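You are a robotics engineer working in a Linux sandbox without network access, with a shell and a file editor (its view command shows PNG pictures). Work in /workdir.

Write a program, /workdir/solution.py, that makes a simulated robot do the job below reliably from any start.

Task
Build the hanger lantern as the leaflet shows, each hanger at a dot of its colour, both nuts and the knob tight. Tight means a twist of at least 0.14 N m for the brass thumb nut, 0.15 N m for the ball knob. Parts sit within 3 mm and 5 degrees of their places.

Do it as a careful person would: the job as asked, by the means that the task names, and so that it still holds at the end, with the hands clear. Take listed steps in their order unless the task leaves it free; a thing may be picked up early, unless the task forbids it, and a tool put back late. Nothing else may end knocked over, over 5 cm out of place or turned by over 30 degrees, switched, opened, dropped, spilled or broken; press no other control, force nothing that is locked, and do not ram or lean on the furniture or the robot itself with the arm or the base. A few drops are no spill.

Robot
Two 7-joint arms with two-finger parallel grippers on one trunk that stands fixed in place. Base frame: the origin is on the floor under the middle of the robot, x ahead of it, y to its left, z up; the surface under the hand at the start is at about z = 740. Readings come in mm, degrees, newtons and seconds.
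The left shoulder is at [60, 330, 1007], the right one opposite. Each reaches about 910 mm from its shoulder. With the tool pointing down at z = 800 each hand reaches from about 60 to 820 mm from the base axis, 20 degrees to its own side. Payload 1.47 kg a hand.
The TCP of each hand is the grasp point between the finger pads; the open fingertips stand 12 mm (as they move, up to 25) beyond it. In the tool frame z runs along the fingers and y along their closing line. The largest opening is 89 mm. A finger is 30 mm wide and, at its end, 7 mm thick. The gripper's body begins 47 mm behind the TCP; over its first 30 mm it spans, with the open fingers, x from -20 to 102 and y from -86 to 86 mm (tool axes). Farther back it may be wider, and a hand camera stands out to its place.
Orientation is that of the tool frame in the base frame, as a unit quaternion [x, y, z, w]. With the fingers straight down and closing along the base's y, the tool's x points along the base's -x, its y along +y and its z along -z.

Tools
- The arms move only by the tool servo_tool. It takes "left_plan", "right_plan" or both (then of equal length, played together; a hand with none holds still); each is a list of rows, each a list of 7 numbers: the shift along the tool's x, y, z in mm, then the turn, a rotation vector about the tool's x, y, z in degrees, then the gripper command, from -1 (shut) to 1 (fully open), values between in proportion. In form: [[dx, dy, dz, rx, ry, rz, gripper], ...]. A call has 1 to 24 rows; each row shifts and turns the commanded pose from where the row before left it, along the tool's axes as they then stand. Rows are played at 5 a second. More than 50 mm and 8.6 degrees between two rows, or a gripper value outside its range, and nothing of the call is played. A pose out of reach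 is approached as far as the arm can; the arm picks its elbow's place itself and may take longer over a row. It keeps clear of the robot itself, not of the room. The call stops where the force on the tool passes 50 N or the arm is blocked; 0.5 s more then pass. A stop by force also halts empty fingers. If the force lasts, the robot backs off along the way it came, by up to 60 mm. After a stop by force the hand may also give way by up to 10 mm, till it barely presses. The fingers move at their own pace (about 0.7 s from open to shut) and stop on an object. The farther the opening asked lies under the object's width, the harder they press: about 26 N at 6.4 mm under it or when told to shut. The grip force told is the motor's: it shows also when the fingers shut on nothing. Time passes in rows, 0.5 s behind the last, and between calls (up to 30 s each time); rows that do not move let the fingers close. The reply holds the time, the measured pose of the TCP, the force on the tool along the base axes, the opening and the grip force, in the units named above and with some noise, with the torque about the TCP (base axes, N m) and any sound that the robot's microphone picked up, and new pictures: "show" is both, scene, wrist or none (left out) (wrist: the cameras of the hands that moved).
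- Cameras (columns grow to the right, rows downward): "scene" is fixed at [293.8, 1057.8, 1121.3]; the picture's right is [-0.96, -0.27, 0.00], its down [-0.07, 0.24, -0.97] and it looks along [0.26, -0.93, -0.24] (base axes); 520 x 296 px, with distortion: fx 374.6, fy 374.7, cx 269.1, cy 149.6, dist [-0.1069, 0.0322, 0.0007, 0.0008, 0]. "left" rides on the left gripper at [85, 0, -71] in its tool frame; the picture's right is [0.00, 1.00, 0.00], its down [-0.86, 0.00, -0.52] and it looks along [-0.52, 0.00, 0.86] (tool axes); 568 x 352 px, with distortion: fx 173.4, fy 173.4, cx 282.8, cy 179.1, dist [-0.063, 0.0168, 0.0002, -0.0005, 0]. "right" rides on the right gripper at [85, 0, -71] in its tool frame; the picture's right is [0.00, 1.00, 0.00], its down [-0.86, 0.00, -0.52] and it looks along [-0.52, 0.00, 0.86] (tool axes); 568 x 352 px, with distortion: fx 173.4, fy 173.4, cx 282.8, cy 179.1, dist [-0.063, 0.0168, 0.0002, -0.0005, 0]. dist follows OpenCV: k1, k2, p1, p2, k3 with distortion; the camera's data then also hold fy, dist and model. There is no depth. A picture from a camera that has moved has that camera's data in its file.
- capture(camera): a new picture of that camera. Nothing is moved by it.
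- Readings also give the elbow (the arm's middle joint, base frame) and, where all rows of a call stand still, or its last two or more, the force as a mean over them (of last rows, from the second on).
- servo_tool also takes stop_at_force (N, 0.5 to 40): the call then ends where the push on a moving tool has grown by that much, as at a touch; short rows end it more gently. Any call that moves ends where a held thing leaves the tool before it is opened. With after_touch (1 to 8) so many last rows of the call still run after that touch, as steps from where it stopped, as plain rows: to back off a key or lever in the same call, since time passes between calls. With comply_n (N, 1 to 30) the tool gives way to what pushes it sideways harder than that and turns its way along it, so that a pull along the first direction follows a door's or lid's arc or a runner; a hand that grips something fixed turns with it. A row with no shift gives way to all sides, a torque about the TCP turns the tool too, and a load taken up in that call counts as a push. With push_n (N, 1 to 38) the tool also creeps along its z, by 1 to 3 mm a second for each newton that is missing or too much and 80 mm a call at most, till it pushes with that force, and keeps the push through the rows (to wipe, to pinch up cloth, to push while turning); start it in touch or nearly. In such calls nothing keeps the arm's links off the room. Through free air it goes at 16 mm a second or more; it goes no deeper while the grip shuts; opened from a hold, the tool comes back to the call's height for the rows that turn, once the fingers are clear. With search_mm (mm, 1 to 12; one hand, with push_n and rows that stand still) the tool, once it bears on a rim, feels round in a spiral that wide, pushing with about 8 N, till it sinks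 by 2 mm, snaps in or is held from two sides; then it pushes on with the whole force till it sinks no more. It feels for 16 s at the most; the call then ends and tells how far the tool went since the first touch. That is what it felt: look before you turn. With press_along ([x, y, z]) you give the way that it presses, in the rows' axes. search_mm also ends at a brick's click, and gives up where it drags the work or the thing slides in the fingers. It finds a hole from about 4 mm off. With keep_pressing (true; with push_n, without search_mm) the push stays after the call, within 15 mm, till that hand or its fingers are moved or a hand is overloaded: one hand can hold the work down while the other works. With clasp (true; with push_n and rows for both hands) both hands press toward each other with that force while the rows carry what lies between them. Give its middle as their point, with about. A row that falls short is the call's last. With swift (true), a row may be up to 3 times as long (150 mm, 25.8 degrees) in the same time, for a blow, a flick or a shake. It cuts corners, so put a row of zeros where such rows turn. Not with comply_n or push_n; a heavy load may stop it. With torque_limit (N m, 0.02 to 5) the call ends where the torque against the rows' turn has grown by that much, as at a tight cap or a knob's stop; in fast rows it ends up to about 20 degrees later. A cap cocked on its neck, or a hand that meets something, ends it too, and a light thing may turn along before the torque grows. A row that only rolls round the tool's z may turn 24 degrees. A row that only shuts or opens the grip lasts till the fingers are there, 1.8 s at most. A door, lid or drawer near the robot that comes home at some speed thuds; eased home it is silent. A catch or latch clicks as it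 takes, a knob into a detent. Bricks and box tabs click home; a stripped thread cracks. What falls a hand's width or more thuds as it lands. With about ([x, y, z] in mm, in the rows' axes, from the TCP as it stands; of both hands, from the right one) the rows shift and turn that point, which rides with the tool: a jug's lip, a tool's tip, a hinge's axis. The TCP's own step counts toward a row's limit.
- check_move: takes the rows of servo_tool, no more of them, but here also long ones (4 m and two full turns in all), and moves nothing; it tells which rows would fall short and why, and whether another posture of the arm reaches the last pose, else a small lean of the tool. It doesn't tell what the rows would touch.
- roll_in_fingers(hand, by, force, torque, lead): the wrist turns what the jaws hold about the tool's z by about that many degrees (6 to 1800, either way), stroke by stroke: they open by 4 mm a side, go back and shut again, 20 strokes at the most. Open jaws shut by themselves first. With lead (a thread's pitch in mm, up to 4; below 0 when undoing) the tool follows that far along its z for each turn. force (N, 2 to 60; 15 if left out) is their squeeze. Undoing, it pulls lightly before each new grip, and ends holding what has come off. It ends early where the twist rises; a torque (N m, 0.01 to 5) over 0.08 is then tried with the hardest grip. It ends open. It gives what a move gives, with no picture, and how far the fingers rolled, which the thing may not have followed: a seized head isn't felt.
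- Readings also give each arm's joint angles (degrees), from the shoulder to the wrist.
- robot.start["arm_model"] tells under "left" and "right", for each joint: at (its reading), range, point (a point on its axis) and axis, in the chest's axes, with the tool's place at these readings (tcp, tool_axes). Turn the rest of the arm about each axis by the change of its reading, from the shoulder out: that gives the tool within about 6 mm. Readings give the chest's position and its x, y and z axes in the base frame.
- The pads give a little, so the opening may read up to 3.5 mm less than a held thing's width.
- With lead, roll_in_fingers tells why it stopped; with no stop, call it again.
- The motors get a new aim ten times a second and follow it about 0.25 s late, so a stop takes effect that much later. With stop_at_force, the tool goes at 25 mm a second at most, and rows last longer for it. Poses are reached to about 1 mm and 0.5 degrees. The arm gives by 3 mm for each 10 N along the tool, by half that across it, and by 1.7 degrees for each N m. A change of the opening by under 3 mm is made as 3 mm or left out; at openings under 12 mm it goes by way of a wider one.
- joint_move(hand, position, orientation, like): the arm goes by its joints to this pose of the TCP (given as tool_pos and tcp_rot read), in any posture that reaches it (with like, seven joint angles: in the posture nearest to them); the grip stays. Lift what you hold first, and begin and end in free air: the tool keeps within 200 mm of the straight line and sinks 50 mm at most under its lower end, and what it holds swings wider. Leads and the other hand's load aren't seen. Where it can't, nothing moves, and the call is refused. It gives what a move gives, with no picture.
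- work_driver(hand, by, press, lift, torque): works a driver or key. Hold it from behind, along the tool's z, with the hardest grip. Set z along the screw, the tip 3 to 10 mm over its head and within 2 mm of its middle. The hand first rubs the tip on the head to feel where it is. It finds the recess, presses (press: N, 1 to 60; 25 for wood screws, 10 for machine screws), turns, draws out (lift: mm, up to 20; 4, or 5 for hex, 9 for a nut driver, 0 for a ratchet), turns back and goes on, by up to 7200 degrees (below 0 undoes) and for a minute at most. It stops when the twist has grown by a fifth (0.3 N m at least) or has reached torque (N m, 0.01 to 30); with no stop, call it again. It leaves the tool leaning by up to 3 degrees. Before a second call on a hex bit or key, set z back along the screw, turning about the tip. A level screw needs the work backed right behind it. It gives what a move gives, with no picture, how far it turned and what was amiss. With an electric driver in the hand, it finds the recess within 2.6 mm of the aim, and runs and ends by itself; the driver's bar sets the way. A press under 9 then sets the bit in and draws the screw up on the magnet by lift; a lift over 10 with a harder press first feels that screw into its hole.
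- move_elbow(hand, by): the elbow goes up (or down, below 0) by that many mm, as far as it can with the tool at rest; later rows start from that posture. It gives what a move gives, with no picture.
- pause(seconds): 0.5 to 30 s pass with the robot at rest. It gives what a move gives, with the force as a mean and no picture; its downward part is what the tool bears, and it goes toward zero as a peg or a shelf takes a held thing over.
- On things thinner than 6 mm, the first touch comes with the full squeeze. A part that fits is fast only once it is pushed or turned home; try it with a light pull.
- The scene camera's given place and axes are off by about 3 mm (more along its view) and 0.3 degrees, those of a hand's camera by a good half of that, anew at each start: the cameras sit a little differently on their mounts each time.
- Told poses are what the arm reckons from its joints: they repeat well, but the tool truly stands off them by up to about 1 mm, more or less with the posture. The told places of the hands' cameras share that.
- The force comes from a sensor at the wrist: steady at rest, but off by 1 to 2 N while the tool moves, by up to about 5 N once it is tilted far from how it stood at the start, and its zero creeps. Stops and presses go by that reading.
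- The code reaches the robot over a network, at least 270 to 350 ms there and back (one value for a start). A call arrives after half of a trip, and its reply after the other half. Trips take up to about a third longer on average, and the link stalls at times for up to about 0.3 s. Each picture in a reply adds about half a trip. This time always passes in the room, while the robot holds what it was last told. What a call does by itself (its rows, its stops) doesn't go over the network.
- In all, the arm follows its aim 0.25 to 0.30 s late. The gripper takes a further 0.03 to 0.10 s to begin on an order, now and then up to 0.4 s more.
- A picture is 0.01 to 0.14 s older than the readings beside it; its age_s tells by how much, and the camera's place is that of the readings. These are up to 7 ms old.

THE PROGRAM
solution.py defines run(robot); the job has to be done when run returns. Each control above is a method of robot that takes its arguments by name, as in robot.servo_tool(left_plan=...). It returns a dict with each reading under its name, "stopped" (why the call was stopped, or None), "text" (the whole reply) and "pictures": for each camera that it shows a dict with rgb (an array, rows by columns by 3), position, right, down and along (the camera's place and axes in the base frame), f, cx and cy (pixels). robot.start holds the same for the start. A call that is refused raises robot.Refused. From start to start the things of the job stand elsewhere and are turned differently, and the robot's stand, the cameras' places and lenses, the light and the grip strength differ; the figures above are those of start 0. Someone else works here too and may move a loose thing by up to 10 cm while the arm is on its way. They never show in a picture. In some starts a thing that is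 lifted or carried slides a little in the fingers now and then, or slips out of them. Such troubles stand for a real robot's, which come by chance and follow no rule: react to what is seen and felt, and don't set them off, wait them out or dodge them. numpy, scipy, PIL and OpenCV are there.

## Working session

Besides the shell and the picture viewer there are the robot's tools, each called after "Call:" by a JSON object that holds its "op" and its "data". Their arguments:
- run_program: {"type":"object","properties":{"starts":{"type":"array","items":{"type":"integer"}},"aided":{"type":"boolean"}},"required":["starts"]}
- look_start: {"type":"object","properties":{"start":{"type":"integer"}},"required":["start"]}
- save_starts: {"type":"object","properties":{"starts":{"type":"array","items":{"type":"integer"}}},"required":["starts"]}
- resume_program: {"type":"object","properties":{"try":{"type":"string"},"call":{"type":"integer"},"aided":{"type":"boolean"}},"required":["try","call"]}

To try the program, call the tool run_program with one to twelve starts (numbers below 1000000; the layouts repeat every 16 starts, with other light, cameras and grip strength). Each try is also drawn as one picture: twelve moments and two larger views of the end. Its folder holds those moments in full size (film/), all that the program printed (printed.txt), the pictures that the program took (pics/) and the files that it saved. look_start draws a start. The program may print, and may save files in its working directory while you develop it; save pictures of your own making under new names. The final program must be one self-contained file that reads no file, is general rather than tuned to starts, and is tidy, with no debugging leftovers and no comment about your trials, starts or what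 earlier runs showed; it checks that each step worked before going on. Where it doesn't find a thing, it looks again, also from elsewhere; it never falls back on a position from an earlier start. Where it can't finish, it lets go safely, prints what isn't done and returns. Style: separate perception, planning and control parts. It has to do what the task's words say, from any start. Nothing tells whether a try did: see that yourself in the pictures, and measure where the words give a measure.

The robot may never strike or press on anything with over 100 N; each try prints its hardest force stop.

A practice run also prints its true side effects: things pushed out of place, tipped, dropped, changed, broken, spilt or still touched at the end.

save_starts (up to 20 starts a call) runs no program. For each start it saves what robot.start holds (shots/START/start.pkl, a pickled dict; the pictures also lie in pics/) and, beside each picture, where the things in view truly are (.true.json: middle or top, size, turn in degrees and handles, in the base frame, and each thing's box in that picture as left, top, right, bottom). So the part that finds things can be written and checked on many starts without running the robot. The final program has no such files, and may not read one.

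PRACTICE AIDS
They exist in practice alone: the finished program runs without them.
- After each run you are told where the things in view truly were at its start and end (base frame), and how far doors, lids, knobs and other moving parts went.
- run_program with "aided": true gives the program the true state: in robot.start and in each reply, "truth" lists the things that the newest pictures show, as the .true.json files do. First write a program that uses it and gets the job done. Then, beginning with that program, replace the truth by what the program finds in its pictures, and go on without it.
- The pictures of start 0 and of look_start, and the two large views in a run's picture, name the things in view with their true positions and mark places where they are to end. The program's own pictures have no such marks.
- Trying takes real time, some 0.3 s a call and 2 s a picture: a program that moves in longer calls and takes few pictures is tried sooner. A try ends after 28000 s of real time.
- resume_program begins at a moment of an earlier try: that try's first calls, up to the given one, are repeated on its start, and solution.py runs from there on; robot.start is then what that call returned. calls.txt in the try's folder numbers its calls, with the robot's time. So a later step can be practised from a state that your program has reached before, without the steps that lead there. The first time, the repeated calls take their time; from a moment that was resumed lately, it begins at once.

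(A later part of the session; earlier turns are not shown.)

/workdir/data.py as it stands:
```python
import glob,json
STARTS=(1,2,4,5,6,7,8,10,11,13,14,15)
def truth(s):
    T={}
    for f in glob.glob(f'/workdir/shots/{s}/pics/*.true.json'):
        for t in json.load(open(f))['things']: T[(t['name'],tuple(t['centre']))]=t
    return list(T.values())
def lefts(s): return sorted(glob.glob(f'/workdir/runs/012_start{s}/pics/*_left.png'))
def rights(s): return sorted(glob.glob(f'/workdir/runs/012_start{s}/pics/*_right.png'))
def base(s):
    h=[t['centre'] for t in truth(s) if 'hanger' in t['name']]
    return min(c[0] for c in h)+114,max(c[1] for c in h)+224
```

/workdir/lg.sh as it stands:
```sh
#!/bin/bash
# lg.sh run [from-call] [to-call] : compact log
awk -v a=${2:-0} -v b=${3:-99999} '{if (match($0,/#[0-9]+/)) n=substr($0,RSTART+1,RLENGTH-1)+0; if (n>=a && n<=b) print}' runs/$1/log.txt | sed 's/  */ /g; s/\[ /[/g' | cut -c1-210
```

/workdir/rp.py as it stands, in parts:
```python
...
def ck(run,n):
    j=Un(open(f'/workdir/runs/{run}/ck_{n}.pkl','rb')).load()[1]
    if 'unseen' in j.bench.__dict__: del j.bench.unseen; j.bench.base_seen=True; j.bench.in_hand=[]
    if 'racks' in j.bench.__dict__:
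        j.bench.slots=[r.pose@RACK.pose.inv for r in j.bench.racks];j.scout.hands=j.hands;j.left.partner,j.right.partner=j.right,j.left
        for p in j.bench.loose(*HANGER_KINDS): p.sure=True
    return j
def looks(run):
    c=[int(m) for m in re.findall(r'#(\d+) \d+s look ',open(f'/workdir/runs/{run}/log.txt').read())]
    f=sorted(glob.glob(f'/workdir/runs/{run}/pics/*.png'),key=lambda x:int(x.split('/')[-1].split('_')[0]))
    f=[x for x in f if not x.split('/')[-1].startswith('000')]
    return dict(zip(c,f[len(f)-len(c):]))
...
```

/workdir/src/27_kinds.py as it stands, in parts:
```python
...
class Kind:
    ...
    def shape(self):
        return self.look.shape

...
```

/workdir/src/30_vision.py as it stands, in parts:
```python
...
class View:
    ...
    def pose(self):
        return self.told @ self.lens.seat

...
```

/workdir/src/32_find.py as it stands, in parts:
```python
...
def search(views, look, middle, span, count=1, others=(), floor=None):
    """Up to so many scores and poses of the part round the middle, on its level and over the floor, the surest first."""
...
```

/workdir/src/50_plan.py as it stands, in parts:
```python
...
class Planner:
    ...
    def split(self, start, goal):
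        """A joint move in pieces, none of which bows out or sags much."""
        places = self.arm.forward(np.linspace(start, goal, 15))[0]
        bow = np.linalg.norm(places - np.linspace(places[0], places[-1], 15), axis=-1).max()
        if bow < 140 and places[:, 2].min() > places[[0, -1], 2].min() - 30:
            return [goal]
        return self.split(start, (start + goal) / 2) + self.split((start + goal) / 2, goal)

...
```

```bash
cd /workdir && grep -n "^==" runs/029_start34/log.txt | head -12; ./lg.sh 029_start34 | awk '/== .* add nut/{f=1} f' | head -90
```

```text
59:== #27 60s add candle
109:== #52 110s add sleeve
164:== #79 168s add bead
212:== #102 208s add bead
260:== #125 252s add disc
307:== #148 296s add nut
381:== #186 361s add nut
494:== #244 525s add nut
611:== #298 691s add nut
726:== #354 884s add nut
819:== #400 1030s add nut
917:== #447 1176s add nut
== #148 296s add nut
 - #148 296s inspect nut [541.6 185.3 748.2] y0.0 t0.0 False
 #149 298s play1 l p[617.4 56.1 1072.2] e[0.1 0.3 -0.2] F[-0.4 -0.3 0.2] Tz-0.01 gap34.6
 #150 301s jm l p[549. 315.8 952.2] e[0.3 -0.7 -0.2] F[-0.4 -0.3 0.4] Tz0.00 gap34.6 q [-5, 29, -2, 80, 16, 100, -72]
 #151 303s jm l p[568.5 240.1 832.3] e[-0.5 1. -0.1] F[-0.3 -0.6 0.8] Tz-0.03 gap34.6 q [2, 39, 0, 85, 19, 84, -70]
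 #152 303s look left off [-0.6 1.1 0.4]
 #153 309s jm l p[591.2 206.3 837.7] e[-0. 1. 0.1] F[-0.6 -0.2 0.2] Tz0.03 gap34.6 q [5, 34, -2, 92, 28, 72, 135]
 #154 309s look left off [-0. 0.9 0.2]
 SEARCH brass 1 2 [541.6 185.3 749.2] 30 0.1s 
 0.68 [541.9 185.3 749.5] y-0.0 t0.0
 PLAN left az-15 l-0 c11 [17, 18, 0, 120, 0, 42, 2] 2.2s
 - #154 309s take nut
 #155 315s jm l p[541.5 186.1 821.5] e[-0.4 0.8 0. ] F[0.2 -0.1 -0.2] Tz-0.01 gap34.6 q [14, 18, 2, 120, -1, 42, 2]
 #156 315s look left off [-0.2 0.9 0.4]
 measure nut [542.2 185.4 749.4] y0.0 t0.0 d [0.3 0.1 -0.1] like 0.51
 truth brass thumb nut [542.0, 185.0, 755.0] -79.0 0 [749.0, 761.0]
 #157 317s play1 l p[541.6 186.1 821.5] e[-0.6 0.6 0.1] F[0.3 -0.6 0.1] Tz-0.01 gap34.6
 #158 320s play9 l p[542.4 186.3 776.5] e[0.2 0.8 0.1] F[0.2 -0.5 0.1] Tz0.00 gap34.6
 #159 321s play1 l p[542.5 186.3 776.8] e[0.3 0.8 0.4] F[-0.2 -0.3 0.6] Tz0.00 gap20.1
 #160 323s play4 l p[542.1 185.6 814.9] e[-0.1 0.1 0.5] F[0. -0.6 -0.6] Tz-0.01 gap20.1
 #161 323s look left off [-0.2 0.6 0.5]
 hold [0.1 -0.1 27.4] d [0.2 -0.1 0. ] rot [0. 0.2 0. ] sup 0.50 world [542. 186.1 787.6] y0.0 t0.2
 truth brass thumb nut [542.0, 186.0, 793.0] -79.0 0 [787.0, 799.0]
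 - #161 323s bring
 PLAN left az-30 l-0 c6 [30, 40, 0, 49, 0, 92, 0] 1.0s
 #162 328s jm l p[502.4 255. 935.3] e[0.3 0.1 0.4] F[-0.1 -0.4 -0.3] Tz0.00 gap20.1 q [10, -2, 0, 125, 0, 57, -5]
 #163 330s jm l p[556.9 43.9 1098. ] e[0. -0.5 0.4] F[0.3 -0.4 0.2] Tz-0.01 gap20.1 q [29, 22, 1, 66, 0, 92, 0]
 #164 332s jm l p[618. 9.7 1037.7] e[0.5 0.2 0.1] F[-0.2 -0.4 0.1] Tz-0.01 gap20.1 q [29, 40, 2, 48, -1, 92, 0]
 #164 332s play0 l p[618. 9.7 1037.7] e[0.5 0.2 0.1] F[-0.2 -0.4 0.1] Tz-0.01 gap20.1
 #165 332s look left off [0.3 0.2 0.7]
 hold [0.1 -0. 27.4] d [0.2 -0. 0. ] rot [0. 0.3 0. ] sup 0.52 world [617.8 9.7 1010.9] y-14.8 t0.2
 truth brass thumb nut [618.0, 9.0, 1016.0] -94.0 0 [1010.0, 1022.0]
 lantern [617.2 56. 749.8] y-0.0 t0.1 top [617.4 55.5 989.8] play [-0.2 0.8] 0.2 sup 0.58 0.70
 #166 334s play3 l p[617.1 10.3 1023.3] e[-0.3 0.9 -0.3] F[0. -0.2 0. ] Tz-0.01 gap20.1
 #167 334s look left off [-0.7 0.6 0.9]
 hold [0.1 -0. 27.4] d [0.1 -0. 0. ] rot [-0. 0.2 0. ] sup 0.50 world [616.6 10. 997.1] y-14.8 t0.3
 truth brass thumb nut [617.0, 10.0, 1002.0] -94.0 0 [996.0, 1008.0]
 lantern [617.4 55.6 749.9] y-0.1 t0.1 top [617.6 55.3 989.9] play [-0.3 0.7] 0.3 sup 0.60 0.72
 - #167 334s lower
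 #168 337s play2 l p[614.7 5.7 1024.4] e[-0.3 0.6 1.2] F[-0.1 0. 0.2] Tz-0.01 gap20.1
 #169 338s TOUCH7 l p[614.6 5.4 1018.6] e[-0.4 0.3 0. ] F[-0.2 -0.1 0.5] Tz0.01 gap20.1
 HEIGHT 10.8
 #170 340s play1 l p[614.5 5.4 1022.6] e[-0.5 0.3 -0.6] F[-0.3 -0.7 -0.3] Tz0.00 gap20.1
 #171 340s look left off [-0.7 0.4 -0.2]
 hold [0.5 -0. 26.9] d [0.4 -0. 0.1] rot [-0. 0.2 0. ] sup 0.48 world [614.5 5.3 996.1] y-15.3 t0.2
 truth brass thumb nut [614.0, 5.0, 1001.0] -94.0 0 [995.0, 1007.0]
 lantern [617.3 55.7 749.5] y-0.1 t0.1 top [617.6 55.4 989.5] play [-0.4 0.7] 0.3 sup 0.61 0.71
 #172 342s play2 l p[617.1 9.8 1022.2] e[-0. 0.3 -0.2] F[-0.1 -0.6 -0.2] Tz0.00 gap20.1
 #173 344s TOUCH8 l p[617.7 9.4 1019.2] e[0.6 -0.1 -0. ] F[0.3 -0.3 0.7] Tz0.00 gap20.1
 HEIGHT 12.2
 #174 345s play1 l p[617. 9.6 1020.4] e[-0.1 0.1 -1.9] F[0. -0.2 -0.5] Tz0.00 gap20.1
 #175 345s look left off [0.1 0.3 -1.4]
 hold [-0.1 0. 27.6] d [-0.6 0.1 -0.1] rot [-0. 0.1 0. ] sup 0.51 world [616.9 9.9 993.3] y-15.3 t0.3
 truth brass thumb nut [617.0, 9.0, 999.0] -94.0 0 [993.0, 1005.0]
 lantern [616.7 55.7 749.7] y-0.6 t0.2 top [617.1 55.1 989.7] play [-0.6 0.3] 0.2 sup 0.61 0.69
 #176 347s play1 l p[615.1 10.1 1021.2] e[-0.5 0.5 -2. ] F[0.3 -0.6 -0.1] Tz-0.01 gap20.1
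 #177 348s TOUCH7 l p[616. 9.7 1017.4] e[0.4 0.1 0. ] F[0.5 -0.8 0.2] Tz-0.01 gap20.1
 HEIGHT 9.6
 #178 349s play1 l p[615.9 9.7 1017.5] e[0.3 0.1 0.8] F[0.1 -1.1 0.1] Tz0.00 gap20.1
 #179 351s play4 l p[616.2 10. 1017.4] e[0.6 0.4 1. ] F[1.1 -0.5 1.5] Tz-0.01 gap20.1
 #180 353s play3 l p[615.6 10.1 1016.8] e[0. 0.5 0.4] F[-0.2 -0.5 -0.3] Tz-0.01 gap25.7
 #181 354s play5 l p[616. 9.3 1061.7] e[0. 0.1 0.4] F[-0.1 -0.3 -0.1] Tz-0.02 gap25.7
 - #181 354s confirm nut 7
 #182 354s look left off [-0.1 0.2 0.7]
 lantern [616.8 55.2 749.8] y-0.6 t0.2 top [617.8 55. 989.8] play [-0.2 0.2] 0.2 sup 0.58 0.63
 measure nut None d None like 0.00
 truth brass thumb nut [599.0, -12.0, 986.0] 74.0 180 [980.0, 992.0]
 #183 358s jm l p[596.3 8.3 1116.4] e[0.3 -0.3 -0.7] F[0.1 -0.8 -0.3] Tz0.03 gap25.7 q [36, 27, 1, 60, -16, 86, -84]
 #184 358s look left off [-0. -0.4 -0.1]
 #185 361s jm l p[617.5 89.3 1087.5] e[-0.2 0. -0.7] F[0.2 -0.1 0.4] Tz-0.01 gap25.7 q [10, 11, 2, 93, 38, 63, -147]
 #186 361s look left off [-0.5 0.1 -0.3]
 measure nut None d None like 0.00
 truth brass thumb nut [599.0, -12.0, 986.0] 74.0 180 [980.0, 992.0]
Trying again, as the nut is not in its place.
== #186 361s add nut
 - #186 361s inspect nut [617.3 9. 980.4] y-15.6 t0.0 True
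 #187 362s play1 l p[617.5 88.9 1087.6] e[-0.2 -0.4 -0.6] F[-0.3 -0.3 0.2] Tz0.02 gap34.6
 truth brass thumb nut [583.0, 306.0, 755.0] 113.0 0 [749.0, 761.0]
 truth brass thumb nut [599.0, -12.0, 986.0] 74.0 180 [980.0, 992.0]
 #188 364s play1 l p[617.5 88.9 1087.6] e[-0.2 -0.4 -0.6] F[0. -0.2 0.5] Tz0.00 gap0.0
 #189 368s jm l p[384.9 272.3 1132. ] e[0. -0.5 -0.2] F[0.2 -0.6 -0.1] Tz0.01 gap0.0 q [10, -36, 0, 124, 0, 82, 0]
 #190 371s jm r p[472. -184.7 1136. ] e[-0.1 0.5 0.2] F[0.1 0.1 0.2] Tz0.00 gap0.0 q [29, -16, -1, 110, -17, 76, 60]
 #191 372s jm r p[547.7 -86.7 875.3] e[0.2 -0.3 -0.5] F[0.1 -0.4 0.7] Tz0.02 gap0.0 q [29, 15, 2, 117, -27, 42, 81]
 #192 372s look right off [-1.1 -0.3 -0.3]
 SEARCH brass 17 1 [597.1 -114.8 740.2] 130 2.1s
 SEARCH brass 17 1 [597.1 -114.8 749.2] 130 1.1s
 SEARCH brass 17 1 [597.1 -114.8 777.8] 130 0.9s
 SEARCH brass 17 1 [597.1 -114.8 980.4] 130 0.8s
 #193 380s jm r p[472.2 -185.4 1135.3] e[-0.3 0.1 -0. ] F[0.1 -0.4 0.2] Tz0.02 gap0.0 q [26, -16, 2, 110, -17, 76, 61]
 #194 382s jm r p[384.4 -273. 1132.4] e[-0.5 -0.4 0.2] F[0.6 -0.4 0.1] Tz0.01 gap0.0 q [10, -36, 0, 124, 0, 82, 0]
```

```bash
cd /workdir && for r in runs/02[14679]_start*; do [ -f $r/log.txt ] && awk -v r=$r '/^==/{if (s) print r, s; s=""; on=($0~/add (nut|knob)/); if(on) s=$5} on&&/HEIGHT/{s=s" "$2} on&&/measure (nut|knob)/{m=$0; sub(/.* d /,"",m); s=s" | d "m} /Trying/{s=s" FAIL"} END{if(s) print r,s}' $r/log.txt | sed 's/  */ /g' | grep " [0-9]" | cut -c6-200; done; ./lg.sh 029_start39 | awk '/== .* add nut/{f=1} f' | grep -A26 -m1 "lower"
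```

```text
021_start0 nut | d [ 0.3 0.2 -0.1] like 0.49 12.3 6.2 | d [-0.5 -0.4 -0.2] like 0.39
021_start0 nut | d [-0.1 0.1 -0.2] like 0.46 11.1 6.2 | d [-0.4 -0.1 -0.2] like 0.34
021_start0 knob | d [0.2 0.3 0.2] like 0.43 10.1 6.1 | d [-0.5 -0.6 0.1] like 0.44
027_start17 nut | d [-0.1 0.2 -0.1] like 0.51 11.3 6.1 | d [-0.5 -0.2 -0.3] like 0.45
027_start17 nut | d [-0. -0.2 -0.2] like 0.50 11.1 6.2 | d [-0.6 -0.8 -0.3] like 0.45
027_start22 nut | d [-0.3 0.3 -0.4] like 0.72 2.3 nan nan nan nan 2.6 | d [-0.1 0.2 -0.3] like 0.61
027_start22 nut | d [-0.1 0.1 -0. ] like 0.59 11.7 6.2 | d [-0.2 0. 0. ] like 0.56
027_start25 nut | d [-0.1 -0.5 -0.3] like 0.54 9.7 6.2 | d [-0.7 -0.6 -0.2] like 0.45
027_start25 nut | d [-0.2 0. -0.1] like 0.54 FAIL
027_start25 nut | d [ 0.3 0.4 -0. ] like 0.46 13.6 11.6 11.5 10.1 12.9 11.3 11.4 11.4 11.4 10.8 12.1 11.3 0.4 FAIL
027_start25 nut | d [-0.1 0.1 0. ] like 0.46 10.8 nan 11.3 nan 2.5 | d None like 0.06 | d [-0.6 0.4 -0.9] like 0.14
027_start29 nut | d [-0.1 0.7 -0.2] like 0.60 11.0 10.4 10.4 7.9 | d [-0.4 0.2 -0.3] like 0.52
029_start34 nut | d [ 0.3 0.1 -0.1] like 0.51 10.8 12.2 9.6 | d None like 0.00 | d None like 0.00 FAIL
029_start39 nut | d [ 0.1 -0.1 -0. ] like 0.58 10.6 6.2 | d [-0.8 -0.7 -0.2] like 0.54
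029_start39 nut | d [-0.1 0. 0. ] like 0.53 10.7 5.8 | d [-0.8 -0.6 -0.1] like 0.54
029_start39 knob | d [ 0. -0.5 0.4] like 0.45 8.9 9.2 10.5 8.4 | d [-2.4 -0.6 -0.1] like 0.56
 - #196 390s lower
 #197 392s play2 l p[562.7 54.9 1024.1] e[-0.3 -0.2 0.9] F[-0.2 0.1 0.2] Tz-0.01 gap19.6
 #198 394s TOUCH8 l p[563.4 54.6 1018.4] e[0.4 -0.5 -0.1] F[-0.4 0.3 0.7] Tz-0.02 gap19.6
 HEIGHT 10.6
 #199 396s play1 l p[563.3 55.3 1022.5] e[0.3 0.2 -0.7] F[-0.2 0.1 -0.1] Tz-0.02 gap19.6
 #200 396s look left off [0.3 -0.2 0.2]
 hold [0.4 -0.1 26.8] d [0.6 -0. 0.1] rot [-0. 0.1 0. ] sup 0.48 world [563.6 54.8 996.6] y-31.2 t0.2
 truth brass thumb nut [563.0, 55.0, 1001.0] -121.0 0 [995.0, 1007.0]
 lantern [567.4 104.7 750. ] y-1.2 t0.0 top [567.5 104.8 990. ] play [-0.4 -0.4] 0.1 sup 0.62 0.64
 #201 398s play2 l p[566.2 59.4 1022.8] e[-0.1 0.4 0. ] F[-0.2 0.2 0.1] Tz-0.02 gap19.6
 #202 400s TOUCH7 l p[566.3 58.4 1013.6] e[-0. -0.6 0. ] F[0.3 -0.6 0.6] Tz-0.03 gap19.6
 HEIGHT 6.2
 #203 401s play1 l p[566.3 58.4 1013.6] e[-0. -0.6 0.7] F[-0.2 0. 2.1] Tz-0.03 gap19.6
 #204 403s play4 l p[566.3 58.4 1013.3] e[-0. -0.6 0.7] F[0.4 -0.5 2.8] Tz0.00 gap19.6
 #205 404s play3 l p[566. 59.1 1012.2] e[-0.3 0.1 -0.4] F[-0.5 -0.1 0.2] Tz-0.02 gap25.6
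 #206 406s play5 l p[566.2 58.4 1057.1] e[-0.3 -0.4 -0.5] F[-0.1 0.1 0.3] Tz-0.02 gap25.6
 - #206 406s confirm nut 7
 #207 406s look left off [-0.4 0.1 -0.3]
 lantern [567. 104.8 749.9] y-1.2 t0.1 top [567.2 104.5 989.9] play [-0.2 -0.4] 0.1 sup 0.56 0.67
 measure nut [565.4 57.9 987.7] y-31.2 t0.1 d [-0.8 -0.7 -0.2] like 0.54
 truth brass thumb nut [566.0, 59.0, 992.0] 143.0 0 [986.0, 998.0]
== #207 406s tighten nut
 #208 408s play1 l p[566.1 58.9 1057.1] e[-0.4 0.1 -0.5] F[-0.1 0.2 0.3] Tz-0.02 gap0.0
 #209 410s jm l p[504.3 91.3 1118.5] e[-0.2 -0.2 1.4] F[0. 0. 0.3] Tz0.00 gap0.0 q [14, 7, 15, 84, -2, 89, -113]
 #210 413s jm l p[385. 273. 1132.6] e[0.1 0.2 0.5] F[-0.2 0.1 0.1] Tz-0.02 gap0.0 q [10, -36, 0, 124, 0, 82, 0]
 TEAM left az75 l0 240 c7 hold az-1 l45 c8 1.7s
 #211 417s jm r p[385.3 -272.4 1241.9] e[0.1 -0. -0.1] F[0. 0.3 -0.3] Tz-0.01 gap0.0 q [10, -28, 0, 99, 0, 98, 0]
```

```bash
cd /workdir && cat dev.py; cat > /tmp/m.py <<'E'
import sys; sys.path.insert(0,'/workdir')
from rp import *
run=sys.argv[1]; L=looks(run); ims=[]
x0,x1,y0,y1,k=map(int,sys.argv[2].split(','))
for n in map(int,sys.argv[3:]):
    im=cv2.imread(L[n])[y0:y1,x0:x1]; im=cv2.resize(im,None,fx=k,fy=k,interpolation=cv2.INTER_CUBIC); cv2.putText(im,str(n),(5,20),0,0.7,(0,0,255),2); ims.append(im)
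c=max(1,1500//ims[0].shape[1])
while len(ims)%c and len(ims)>c: ims.append(0*ims[0])
cv2.imwrite('/workdir/v/m.png',np.vstack([np.hstack(ims[i:i+c]) for i in range(0,len(ims),c)]))
E
cp /tmp/m.py mont.py; python mont.py 029_start34 223,343,150,260,4 167 171 175 182 184 186
```

```text
import glob,json,sys,time
for f in sorted(glob.glob('/workdir/src/*.py')): exec(compile(open(f).read(),f,'exec'))
from data import *
np.set_printoptions(precision=2,suppress=True,linewidth=200)
a=np.radians(31.16)
MOUNT0=Pose(np.array([85.05,0,-70.3]),np.array([[0,1,0],[-np.cos(a),0,-np.sin(a)],[-np.sin(a),0,np.cos(a)]]).T)
def V(*a): return np.array(a,float)
def pic(f):
    f=f.replace('.png','');d=json.load(open(f+'.json'));d['rgb']=cv2.imread(f+'.png')[:,:,::-1].copy();return d
def view(f,gap,lens=Lens()): return View(pic(f),lens,MOUNT,gap)
def draw(items,out='v/a.png',size=480,cols=3,pad=10):
    "items: (view,[(shape,pose,others)])"
    ims=[]
    for v,things in items:
        uv=np.concatenate([v.project(p@visible(v,s,p,o)[:,0]) for s,p,o in things])
        if not len(uv): continue
        lo=np.maximum(uv.min(0)-pad,0).astype(int);hi=np.minimum(uv.max(0)+pad,v.rgb.shape[1::-1]).astype(int)
        k=size/max(hi-lo);im=cv2.resize(v.rgb[lo[1]:hi[1],lo[0]:hi[0],::-1].astype(np.uint8),None,fx=k,fy=k,interpolation=cv2.INTER_CUBIC)
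        for p in np.clip(uv,-999,999): cv2.circle(im,tuple(((p-lo+.5)*k).astype(int)),1,(255,0,255),-1)
        ims.append(cv2.copyMakeBorder(im,0,size+2-im.shape[0],0,size+2-im.shape[1],0))
    cols=min(cols,len(ims))
    while len(ims)%cols:ims.append(ims[0]*0)
    cv2.imwrite(out,np.vstack([np.hstack(ims[i:i+cols]) for i in range(0,len(ims),cols)]))
import pickle
def lens_of(s,i=0): return Lens(Pose(*pickle.load(open('/workdir/seat.pkl','rb'))[s,i]))
def survey_views(s): return [view(f,0,lens_of(s)) for f in lefts(s)[2:]]
def v0(run,n,gap,side='left'): return view(f'/workdir/runs/{run:03d}_start0/pics/{n:03d}_{side}',gap,lens_of(0,side=='right'))
def dimfit(make,D,cases,reaches=(3,2.5,2,1.5,1.5,1.2),sig=1.):
    "cases: [views,pose,doubt,others]"
    K=list(D);D=dict(D);xs=[np.zeros(6) for c in cases]
    for it,reach in enumerate(reaches):
        H=np.eye(len(K))/sig**2;b=np.zeros(len(K));back=[];rs=[]
        shapes=[make(D)]+[make({**D,k:D[k]+1e-4}) for k in K]
        for (vs,p0,doubt,oth),x in zip(cases,xs):
            doubt=np.array(doubt,float);p=nudged(p0,x*doubt);R=[];W=[];A=[];G=[]
            for v in vs:
                eye=p.inv@v.pose.p;m=shapes[0].outline(eye);k=v.unhidden(carried(m,p),oth)
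                if not k.any(): continue
                f,n,w=v.snap(carried(m[k],p),reach);res=lambda q,pts:((v.project(q@pts)-f)*n).sum(1)
                r=res(p,m[k,0]);R.append(r);W.append(w/(1+(r/(.2*reach))**2)/.4**2)
                A.append(np.array([(res(nudged(p0,(x+1e-4*e)*doubt),m[k,0])-r)/1e-4 for e in np.eye(6)]).T)
                g=[]
                for s in shapes[1:]:
                    mm=s.outline(eye);g.append((res(p,mm[k,0])-r)/1e-4 if len(mm)==len(m) else 0*r)
                G.append(np.array(g).T)
            r,w,A,G=map(np.concatenate,(R,W,A,G));G[np.abs(G)>50]=0
            N=np.linalg.inv(A.T@(A*w[:,None])+np.eye(6));AG=A.T@(G*w[:,None]);ar=A.T@(w*r)+x
            H+=G.T@(G*w[:,None])-AG.T@N@AG;b+=G.T@(w*r)-AG.T@N@ar;back.append((N,AG,ar));rs.append(np.median(np.abs(r[w>1])))
        dd=-np.linalg.solve(H,b)*(it>0)
        xs=[x-N@(ar+AG@dd) for x,(N,AG,ar) in zip(xs,back)];D={k:D[k]+e for k,e in zip(K,dd)}
    print({k:(round(float(v),2),round(float(s),2)) for (k,v),s in zip(D.items(),np.sqrt(np.diag(np.linalg.inv(H))))},'res',np.round(np.median(rs),2))
    return make(D),[nudged(c[1],x*np.array(c[2])) for c,x in zip(cases,xs)]
def true_poses(s,name):
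    return [upright(V(*t['centre'][:2],t['foot_top_z'][0]),t['yaw']) for t in truth(s) if name in t['name'] and t['tilt']<3]
```

View /workdir/v/m.png

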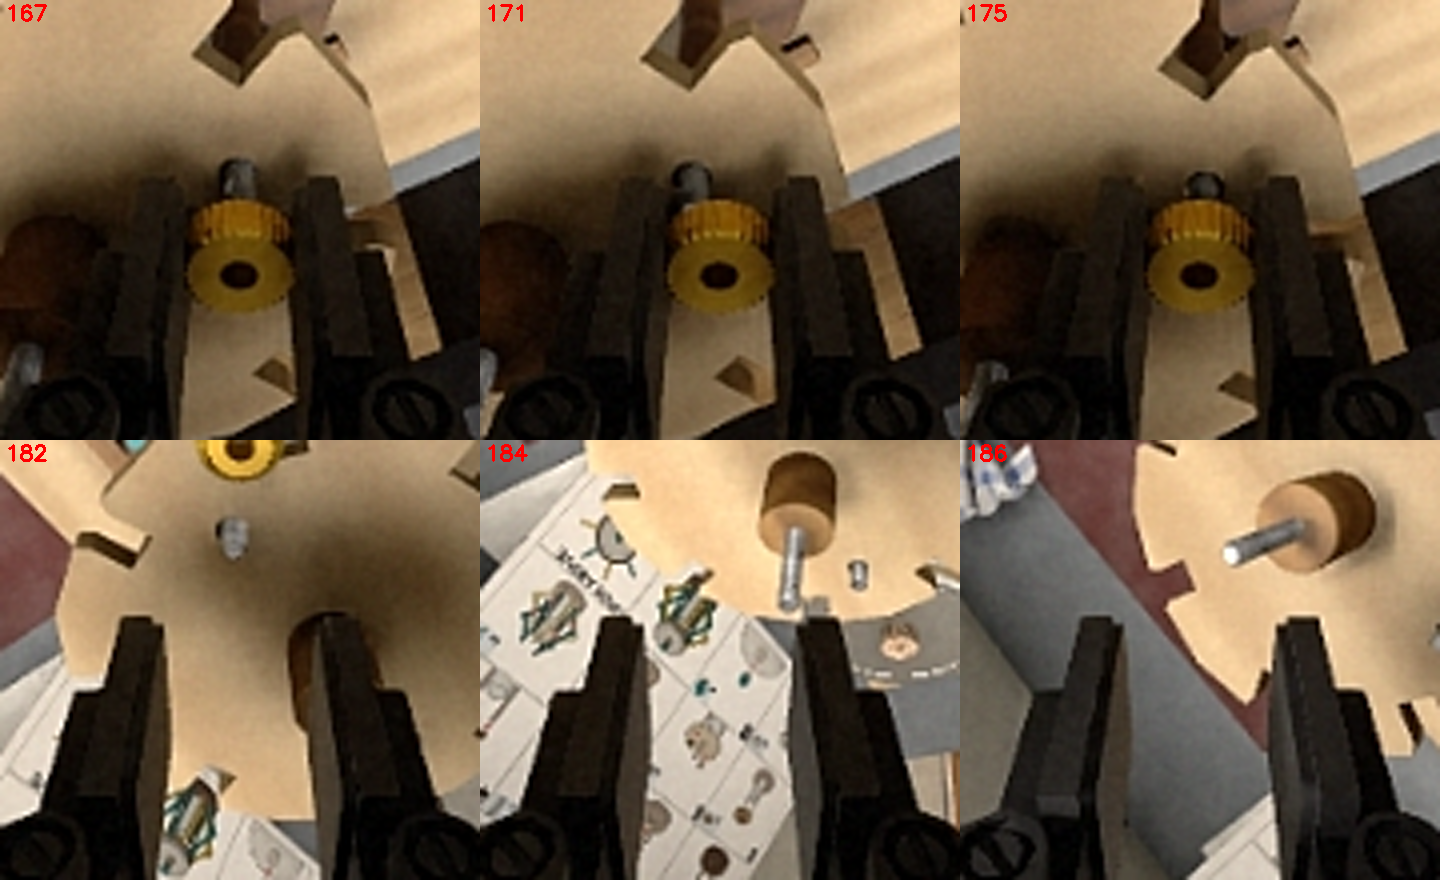

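```bash
cd /workdir && ./lg.sh 029_start38 | awk '/== .* add bead/{n++} n>=2' | head -30; python - <<'E'
from rp import *
j=ck('029_start45',0)
for h in j.hands: print(h.side,h.pose.p,h.q)
E
./lg.sh 029_start39 | grep -B14 -A3 "^Trying" | cut -c1-170
```

```text
== #102 209s add bead
 - #102 209s inspect bead [435.3 -105.2 749.1] y-163.9 t90.0 False
 #103 211s play1 l p[657.5 -84.4 1028.5] e[0.3 -0.4 -0.4] F[0.1 -0.2 -0.9] Tz0.01 gap0.0
 #104 214s jm l p[384.3 272.7 1131.9] e[-0.5 -0. -0.2] F[0.1 -0.3 -0.4] Tz0.01 gap0.0 q [10, -36, 0, 124, 0, 81, 0]
 #105 215s play1 r p[385. -272.7 1132. ] e[-0. -0. -0.1] F[0.2 0.2 0.4] Tz-0.01 gap36.0
 #106 218s jm r p[440.5 -100.8 843.8] e[-0.4 -0.1 -0. ] F[-0.3 -0.4 0.5] Tz0.01 gap36.0 q [32, 16, 1, 116, -6, 63, -4]
 #107 218s look right off [-0.4 -0.6 -0.7]
 #108 222s jm r p[456.3 -90.1 843.5] e[0.4 -0.1 0.7] F[-0.2 0.3 0.8] Tz0.01 gap36.0 q [27, 16, -2, 118, 17, 58, 73]
 #109 222s look right off [0.3 -0.9 0.3]
 SEARCH wood 20 2 [446.8 -101.9 749.2] 30 5.2s
 SEARCH wood 20 2 [446.8 -101.9 740.2] 140 5.0s
 SEARCH wood 20 2 [446.8 -101.9 749.2] 140 4.7s
 SEARCH wood 20 2 [446.8 -101.9 777. ] 140 2.0s
 #110 241s jm r p[461.6 -1.6 876.1] e[0.1 -0.5 0.4] F[-0.1 0.2 0.2] Tz0.01 gap36.0 q [48, 17, -2, 112, -22, 55, 110]
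 #111 241s look right off [0. -1.3 -0.1]
 SEARCH wood 20 1 [498.3 -44.7 740.2] 130 2.5s
 SEARCH wood 20 1 [498.3 -44.7 749.2] 130 2.6s
 SEARCH wood 20 1 [498.3 -44.7 777. ] 130 2.5s
 #112 251s jm r p[498.6 -157.1 875.4] e[0.3 0.6 -0.3] F[-0.3 0. 0.4] Tz0.02 gap36.0 q [29, 13, 0, 116, -19, 62, 129]
 #113 251s look right off [0.2 1. -0.7]
 SEARCH wood 20 1 [498.3 -214.7 740.2] 130 2.1s
 SEARCH wood 20 1 [498.3 -214.7 749.2] 130 2.4s
 #114 259s play1 r p[498.7 -157.5 875.3] e[0.4 0.2 -0.4] F[-0.3 0.2 0.4] Tz0.01 gap0.0
 #115 260s jm r p[433.3 -182.3 1005.3] e[-0.2 0.5 -0.1] F[-0.4 0.3 0.5] Tz0.03 gap0.0 q [30, -8, 1, 119, -17, 79, 125]
 #116 264s jm r p[385. -272.8 1131.9] e[-0. -0.1 -0.2] F[0. 0.3 0.1] Tz-0.02 gap0.0 q [10, -36, 0, 124, 0, 82, 0]
 #117 266s jm l p[498.1 161.9 875.4] e[-0.2 -0.4 -0.3] F[-0.6 -0.5 -0.5] Tz0.03 gap0.0 q [14, 5, 0, 130, 28, 44, -95]
 #118 266s look left off [-0.1 -0.2 -0.2]
 SEARCH wood 20 1 [498.3 105.3 740.2] 130 2.3s
 SEARCH wood 20 1 [498.3 105.3 749.2] 130 2.2s
 #119 274s jm l p[384.8 272.5 1132.3] e[0. -0.2 0.2] F[0.2 -0.1 -0.1] Tz-0.01 gap0.0 q [10, -36, 0, 124, 0, 82, 0]
left [ 333.7  622.3 1112.6] [-34.1 -14.7 -10.8 108.   -2.7  86.5 135.7]
right [ 362.6 -148.6 1123.9] [  63.9  -26.   -24.2  113.4  -10.4   90.6 -138.2]
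 #71 147s TOUCH16 l p[545.7 188. 1004.8] e[0.7 0.2 -1. ] F[-1.1 2. -0.4] Tz-0.03 gap58.0
 #72 148s play2 l p[542.3 197.3 1005.7] e[0.4 -2.1 -0.1] F[0.5 -0.2 -0.3] Tz-0.02 gap58.0
 - #72 148s put_back
 #73 149s play1 l p[542.4 197.5 1005.7] e[0.5 -1.9 -0.1] F[0.4 0. -0.2] Tz-0.01 gap58.0
 #74 151s jm l p[658. 326.7 902. ] e[-0. 0.1 -0.5] F[0.3 -0.3 -0.3] Tz0.03 gap58.0 q [-22, 32, 0, 110, 89, 75, -140]
 #75 151s look left off [-0. 0.8 -0.7]
 SLID
 hold [-109.7 -0.3 36.5] d [-0.4 -0.3 -4.2] rot [0. -2.7 0.2] sup 0.80 world [665.2 316.2 787. ] y-0.2 t2.6
 truth frosted sleeve [666.0, 313.0, 855.0] -91.0 3 [785.0, 924.0]
 #76 153s play2 l p[658.4 326.4 893.1] e[0.1 0.3 0.2] F[0.4 0.1 -0.3] Tz-0.02 gap58.0
 #77 157s TOUCH22 l p[658.5 325.9 863. ] e[0.2 -0.2 0.1] F[0.4 0.1 0.3] Tz0.00 gap58.0
 HEIGHT 0.1
 #78 159s play3 l p[658.5 325.9 863. ] e[0.2 -0.2 0.1] F[0.4 0.2 -0.1] Tz-0.02 gap62.0
 #79 161s play7 l p[626.2 381.7 873.8] e[0. 0. 0.4] F[0.5 -0.2 0.2] Tz-0.02 gap62.0
Trying again, as the left hand touched something on its way.
== #79 161s add sleeve
 - #79 161s inspect sleeve [667.6 310.3 748.6] y-0.0 t0.0 True
 #80 162s play1 l p[625.9 382.1 873.7] e[-0.3 0.4 0.3] F[0.5 -0.1 0. ] Tz-0.03 gap45.2
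--
 - #382 802s take yellow hanger
 #383 804s play1 r p[385.1 -272.7 1131.9] e[-0. -0.1 -0.2] F[0.5 0.2 -0.3] Tz0.00 gap30.8
 #384 805s jm r p[384.9 -272.7 1171.6] e[-0.1 0.3 0. ] F[0.5 0.2 -0.3] Tz-0.01 gap30.8 q [10, -33, 0, 116, 0, 87, 0]
 #385 808s jm r p[418.8 -136.2 1049.8] e[-0.1 -0.4 0.1] F[0.3 0. -0.2] Tz0.01 gap30.8 q [19, -19, -1, 126, 21, 69, -78]
 #386 808s look right off [0.2 -0.5 0. ]
 measure yellow hanger [413.8 -118.3 753. ] y-0.2 t1.2 d [-0.5 -0.2 -0.9] like 0.48
 truth yellow hanger [453.0, -119.0, 877.0] 0.0 1 [751.0, 1003.0]
 #387 809s play1 r p[419.6 -134.5 1049. ] e[-0.2 0. 0.1] F[0.4 0.1 -0.2] Tz0.02 gap30.8
 #388 812s play9 r p[419. -121.1 1011. ] e[-0.1 -0.4 -0.3] F[0.3 0.2 -0.4] Tz0.02 gap30.8
 #389 813s play1 r p[418.5 -121. 1011. ] e[-0.6 -0.3 -0.3] F[-2. 0.2 -0.1] Tz0.06 gap15.9
 #390 815s TOUCH4 r p[419. -120.6 1014. ] e[-0.1 0.1 -0.2] F[-0.1 0.1 2.6] Tz0.04 gap15.9
 #391 816s play1 r p[419.4 -120.1 1013.9] e[0.4 0.6 2.6] F[-4. -0.4 8.1] Tz0.02 gap15.9
 #392 817s play3 r p[420.4 -120.7 1007.5] e[-0.6 0. -3.8] F[-0.6 0.2 -0.8] Tz0.04 gap20.0
 #393 819s play5 r p[421.6 -134.3 1046.3] e[-0.1 0.2 -2.5] F[0.2 0.2 -0.4] Tz0.00 gap20.0
Trying again, as the yellow hanger is caught on something.
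== #393 819s add yellow hanger
 - #393 819s inspect yellow hanger [413.8 -118.3 753. ] y-0.2 t1.2 False
 #394 820s play1 r p[421.5 -134.8 1045.9] e[-0.2 -0.3 -2.9] F[0.5 0.3 -0.3] Tz0.02 gap30.8
```

```bash
cd /workdir && ./lg.sh 029_start39 60 72 | cut -c1-190; echo; ./lg.sh 029_start38 | grep -A9 "SEARCH wood 20 [45]" | head -14;  ./lg.sh 029_start38 | awk '/== .* add bead/{n++} n>=2' | tail -n +31 | grep -v "SEARCH\|look" | head -24
```

```text
 #60 126s jm l p[569.2 331.2 915.5] e[0.1 0.3 -0.5] F[0.3 -0.4 0. ] Tz-0.02 gap72.4 q [-11, 19, 2, 101, 22, 74, -65]
 #61 129s jm l p[643.1 459.8 998.4] e[0.2 -0.1 0.4] F[0.3 0. -0.2] Tz-0.01 gap72.4 q [-36, 29, 0, 97, 77, 87, -127]
 #62 131s jm l p[626.4 381.9 878.4] e[0.2 0.3 0.4] F[0.3 0.1 0. ] Tz-0.01 gap72.4 q [-29, 34, 0, 110, 84, 80, -143]
 #63 131s look left off [-0.3 1.6 0.3]
 measure sleeve [667.6 310.3 748.6] y-0.0 t0.0 d [0.2 0.1 -0.2] like 0.67
 truth frosted sleeve [667.0, 310.0, 816.0] -90.0 0 [749.0, 884.0]
 #64 133s play1 l p[626.6 380.6 877. ] e[0.2 -1.1 -0.9] F[0. 0. 0.] Tz0.03 gap72.4
 #65 137s play13 l p[658.8 324.7 863.9] e[0.5 -1.9 -0.4] F[0.4 -0.2 -0.2] Tz0.00 gap72.4
 #66 138s play1 l p[658.6 324.9 864. ] e[0.3 -1.7 -0.3] F[0.4 0.1 -0.2] Tz-0.03 gap58.0
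 #67 141s play4 l p[658.4 324.9 902. ] e[0.1 -1.7 -0.3] F[0.2 0. -0.2] Tz0.01 gap58.0
 #68 141s look left off [0.1 -1.4 -0.4]
 hold [-108.7 -0.3 41.1] d [0.6 -0.3 0.4] rot [0. -0. 0.2] sup 0.81 world [667.4 310.2 787.1] y0.3 t0.1
 truth frosted sleeve [667.0, 310.0, 855.0] -90.0 0 [787.0, 922.0]
 - #68 141s bring
 PLAN left az-75 l78 c37 [-12, 5, 0, 129, 84, 79, -134] 0.6s
 #69 144s jm l p[541.3 198.7 1005.5] e[-0.6 -0.6 -0.3] F[0.4 -0.1 -0.6] Tz-0.01 gap58.0 q [-12, 5, 0, 130, 84, 79, -134]
 #69 144s play0 l p[541.3 198.7 1005.5] e[-0.6 -0.6 -0.3] F[0.4 -0.1 -0.6] Tz-0.01 gap58.0
 #70 144s look left off [-0.5 0.1 -0.4]
 hold [-108.7 -0.3 41.4] d [0.7 -0.3 0.6] rot [0. 0.1 0.2] sup 0.74 world [546.1 182.8 890.4] y-14.8 t0.2
 truth frosted sleeve [546.0, 183.0, 958.0] -105.0 0 [890.0, 1026.0]
 lantern [567.4 105.6 749.2] y-0.0 t0.1 top [567. 105.6 989.2] play [0. 0.] 0.0 sup 0.39
 #71 147s TOUCH16 l p[545.7 188. 1004.8] e[0.7 0.2 -1. ] F[-1.1 2. -0.4] Tz-0.03 gap58.0
 #72 148s play2 l p[542.3 197.3 1005.7] e[0.4 -2.1 -0.1] F[0.5 -0.2 -0.3] Tz-0.02 gap58.0
 - #72 148s put_back

 SEARCH wood 20 4 [658.2 205.4 749.2] (250, 320) 7.1s 
 0.49 [506.2 51.6 751.5] y98.3 t90.0 
 0.40 [435.3 -105.2 749.1] y-163.9 t90.0
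 #17 44s jm l p[384.3 272.6 1132. ] e[-0.5 -0.1 -0.1] F[0.2 0.2 -0.9] Tz-0.01 gap0.0 q [10, -36, 0, 124, 0, 82, 0]
 #18 45s play5 r p[233.3 -544.1 1101.1] e[-0.6 -0.1 -0.2] F[0.2 0.1 0. ] Tz-0.01 gap88.7
 #19 48s jm r p[498.3 -290.5 1075.5] e[0.4 0.6 -0.2] F[-0.2 0.1 -0.2] Tz0.00 gap88.7 q [12, 1, 2, 98, -16, 92, 125]
 #20 48s look right off [0.5 0.2 0. ]
 #21 51s jm r p[618.5 -247.9 1075.5] e[0.2 -0.2 -0.2] F[-0.2 0.1 -0.4] Tz0.00 gap88.7 q [17, 23, 0, 70, -18, 93, 107]
 #22 51s look right off [0.3 -0.5 -0.2]
 #23 54s play1 r p[618.6 -247.8 1075.5] e[0.3 -0.1 -0.2] F[-0.2 -0.1 -0.4] Tz-0.01 gap24.8
 #120 277s jm r p[531.9 -204. 1005.7] e[0.8 0.3 -0. ] F[-0.5 0.4 0.3] Tz0.00 gap0.0 q [19, -7, 2, 122, -18, 54, 60]
 #121 278s jm r p[598.7 -186. 875.5] e[0. 0.3 -0.2] F[-0.3 0.3 0.5] Tz0.00 gap0.0 q [18, 16, 1, 117, -25, 37, 67]
 #123 286s jm r p[531.1 -204.7 1005.8] e[0. -0.6 0.3] F[-0.2 0.2 0.6] Tz-0.01 gap0.0 q [18, -7, 3, 122, -18, 53, 60]
 #124 289s jm r p[384.8 -272.6 1132.4] e[-0.2 0.1 0.3] F[-0.2 0.3 0.6] Tz-0.01 gap0.0 q [10, -36, 0, 124, 0, 82, 0]
 #125 291s jm l p[598.5 133.3 875.3] e[-0.2 -0.4 -0.4] F[0.3 -0.2 -1. ] Tz0.00 gap0.0 q [16, 15, 4, 121, 6, 26, -16]
 0.32 [606.7 -9. 791.3] y-121.6 t90.0
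 - #126 291s inspect bead [606.7 -9. 791.3] y-121.6 t90.0 True
 #127 299s jm l p[384.5 273. 1132.1] e[-0.3 0.3 0. ] F[0.4 -0.2 -0.9] Tz0.00 gap0.0 q [9, -36, 0, 124, 0, 82, -1]
 #128 301s play1 r p[384.9 -272.3 1132.2] e[-0.1 0.4 0.1] F[-0.2 0.1 0.4] Tz0.00 gap36.0
 #129 303s jm r p[564.3 -11.4 878.2] e[0.4 0.5 -0.2] F[-0.6 -0.1 0.1] Tz0.04 gap36.0 q [39, 32, 1, 90, -27, 65, 0]
 #131 308s jm r p[603.3 -29.1 885.1] e[-0.2 0.2 -0.5] F[-0.2 0. 0.5] Tz0.00 gap36.0 q [28, 24, 2, 105, -10, 36, -134]
 0.30 [602.9 -12.3 787.8] y123.8 t90.0
 truth wooden bead [852.0, 120.0, 750.0] -94.0 90 [738.0, 763.0]
 truth wooden bead [668.0, -91.0, 963.0] 115.0 0 [955.0, 971.0]
Trying again, as no arm reaches there clear of other things.
== #132 308s add bead
Trying again, as no arm reaches there clear of other things.
== #132 308s add bead
Trying again, as no arm reaches there clear of other things.
== #132 308s add bead
Trying again, as no arm reaches there clear of other things.
== #132 308s add bead
Trying again, as no arm reaches there clear of other things.
== #132 308s add bead
```

View /workdir/runs/029_start39/film.png

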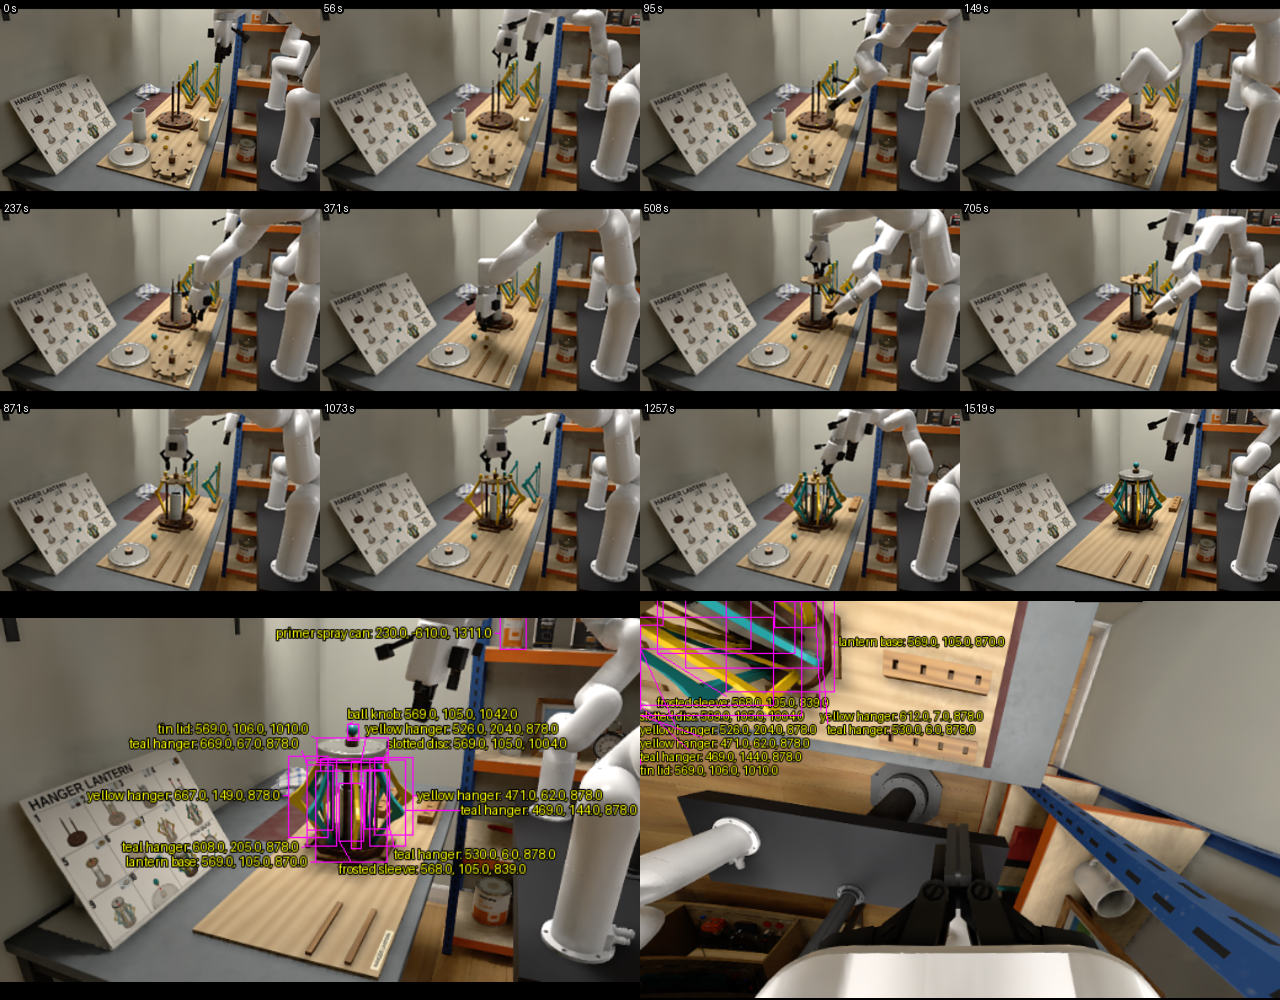

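```bash
cd /workdir
python - <<'E'
import glob,re,collections
R=collections.defaultdict(list)
for f in sorted(glob.glob('runs/02[3-9]_start*/log.txt')):
    L=open(f).read().split('\n');kind=None
    for i,l in enumerate(L):
        m=re.search(r'inspect (\w+( hanger)?)',l)
        if m: kind=m.group(1)
        if l.startswith('  SEARCH') and kind and re.search(r'\] (30|140|25|12\d) \d',l) and re.match(r'\s+0\.\d\d ',L[i+1]):
            t=float(re.search(r't([\d.]+)\s*$',L[i+1]).group(1))
            R[kind,'up' if t<20 else 'lying'].append(float(L[i+1].split()[0]))
for k,v in sorted(R.items()): print(k,len(v),sorted(v)[:14],max(v))
E
cat t31.py t35.py
```

```text
('bead', 'lying') 1 [0.3] 0.3
('bead', 'up') 5 [0.53, 0.56, 0.56, 0.58, 0.59] 0.59
('candle', 'lying') 27 [0.32, 0.32, 0.33, 0.33, 0.33, 0.37, 0.38, 0.39, 0.41, 0.41, 0.41, 0.42, 0.44, 0.49] 0.57
('candle', 'up') 13 [0.44, 0.44, 0.48, 0.49, 0.5, 0.5, 0.5, 0.51, 0.51, 0.52, 0.52, 0.55, 0.57] 0.57
('disc', 'up') 2 [0.64, 0.68] 0.68
('knob', 'lying') 6 [0.32, 0.37, 0.42, 0.45, 0.48, 0.52] 0.52
('knob', 'up') 18 [0.35, 0.37, 0.39, 0.39, 0.4, 0.4, 0.49, 0.52, 0.53, 0.54, 0.55, 0.57, 0.58, 0.58] 0.61
('lid', 'up') 1 [0.58] 0.58
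('nut', 'lying') 5 [0.3, 0.31, 0.32, 0.44, 0.53] 0.53
('nut', 'up') 26 [0.32, 0.35, 0.35, 0.36, 0.4, 0.4, 0.41, 0.57, 0.58, 0.6, 0.6, 0.6, 0.61, 0.62] 0.68
('sleeve', 'lying') 4 [0.59, 0.59, 0.61, 0.61] 0.61
('sleeve', 'up') 15 [0.49, 0.52, 0.52, 0.55, 0.64, 0.64, 0.65, 0.65, 0.66, 0.66, 0.66, 0.67, 0.67, 0.68] 0.7
('yellow hanger', 'up') 2 [0.48, 0.55] 0.55
from rp import *
import os
num=lambda s:np.array([float(x) for x in re.findall(r'-?\d+\.?\d*',s)])
# replay every two-view inspection of the given paint with the stray search
def replay(run,kind):
    L=looks(run);seen=[];job=None;gap={}
    lines_=open(f'runs/{run}/log.txt').read().split('\n')
    for i,l in enumerate(lines_):
        m=re.match(r'== #(\d+) \d+s add (.*)',l)
        if m: name=m[2].strip();job=ck(run,int(m[1])) if os.path.exists(f'runs/{run}/ck_{m[1]}.pkl') else job
        m=re.search(r' ([lr]) p\[.*gap([\d.]+)',l)
        if m: gap[m[1]]=float(m[2])
        m=re.search(r'#(\d+) \d+s look (\w+)',l)
        if m: seen.append((int(m[1]),m[2],gap.get(m[2][0],89)))
        m=re.match(r'  SEARCH \w+ (?:\d+ )?2 \[(.*?)\] 30 ',l)
        if m and job and name==kind.name:
            b=job.bench;mid=num(m[1]);vs=[view(L[n],g,(job.left if s=='left' else job.right).lens) for n,s,g in seen[-2:]]
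            pc=min(b.loose(kind),key=lambda p:np.linalg.norm(flat(p.pose.p-mid)));oth=b.things([RACK,pc])
            t=time.time();r=job.scout.strays(vs,kind,mid,30,oth);t=time.time()-t
            reg=search(vs,kind.look,mid,30,1,oth)
            alt=''
            if kind is NUTS and r:
                c=r[0][1]@V(0,0,6);alt=[round(support(vs,NUT,fit(vs,NUT,lying(0,6,6,a)+c-6*Z,(2,2,2,.01,.01,.01),oth),oth),2) for a in (0,180)]
            print(run,seen[-1][0],f'{t:.1f}s',[(round(s,2),ps(p)) for s,p in r[:2]],'reg',[round(s,2) for s,p in reg],alt)
for r in sys.argv[2:]: replay(r,eval(sys.argv[1]))
from rp import *
run='027_start17';L=looks(run);j=ck(run,531);b=j.bench
b.pieces=[p for p in b.pieces if p.seat or p.kind is not TEALS]
vs=[view(L[531],31,j.right.lens)]
pc,=j.scout.note(vs,TEALS,V(545,-300,749),130,True);pc.sure=True;P=j.right.planner;print(b.site.p,b.unseen())
def desc(t): return f'az{azimuth_of(np.cross(Z, t.R[:, 1])):.0f} l{np.degrees(np.arctan2(t.R[2, 0], -t.R[2, 2])):.0f}'
sol=b.obstacles(P.arm,[pc])
for tilt in TEALS.low_leans:
    for fr,g in pc.grips(tilt):
        t=fr@g
        if t.R[2,2]>0: continue
        q,ok=P.arm.postures(t.p,t.R)
        gs=P.gaps(q[ok],gripper(31),sol) if ok.any() else None
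        print(tilt,desc(t),t.p,'reach',ok.sum(),P.arm.room(q[ok]).round(),None if gs is None else (gs.min(1).round(1),sol[gs[0].argmin()].pose.p-b.site.p))
```

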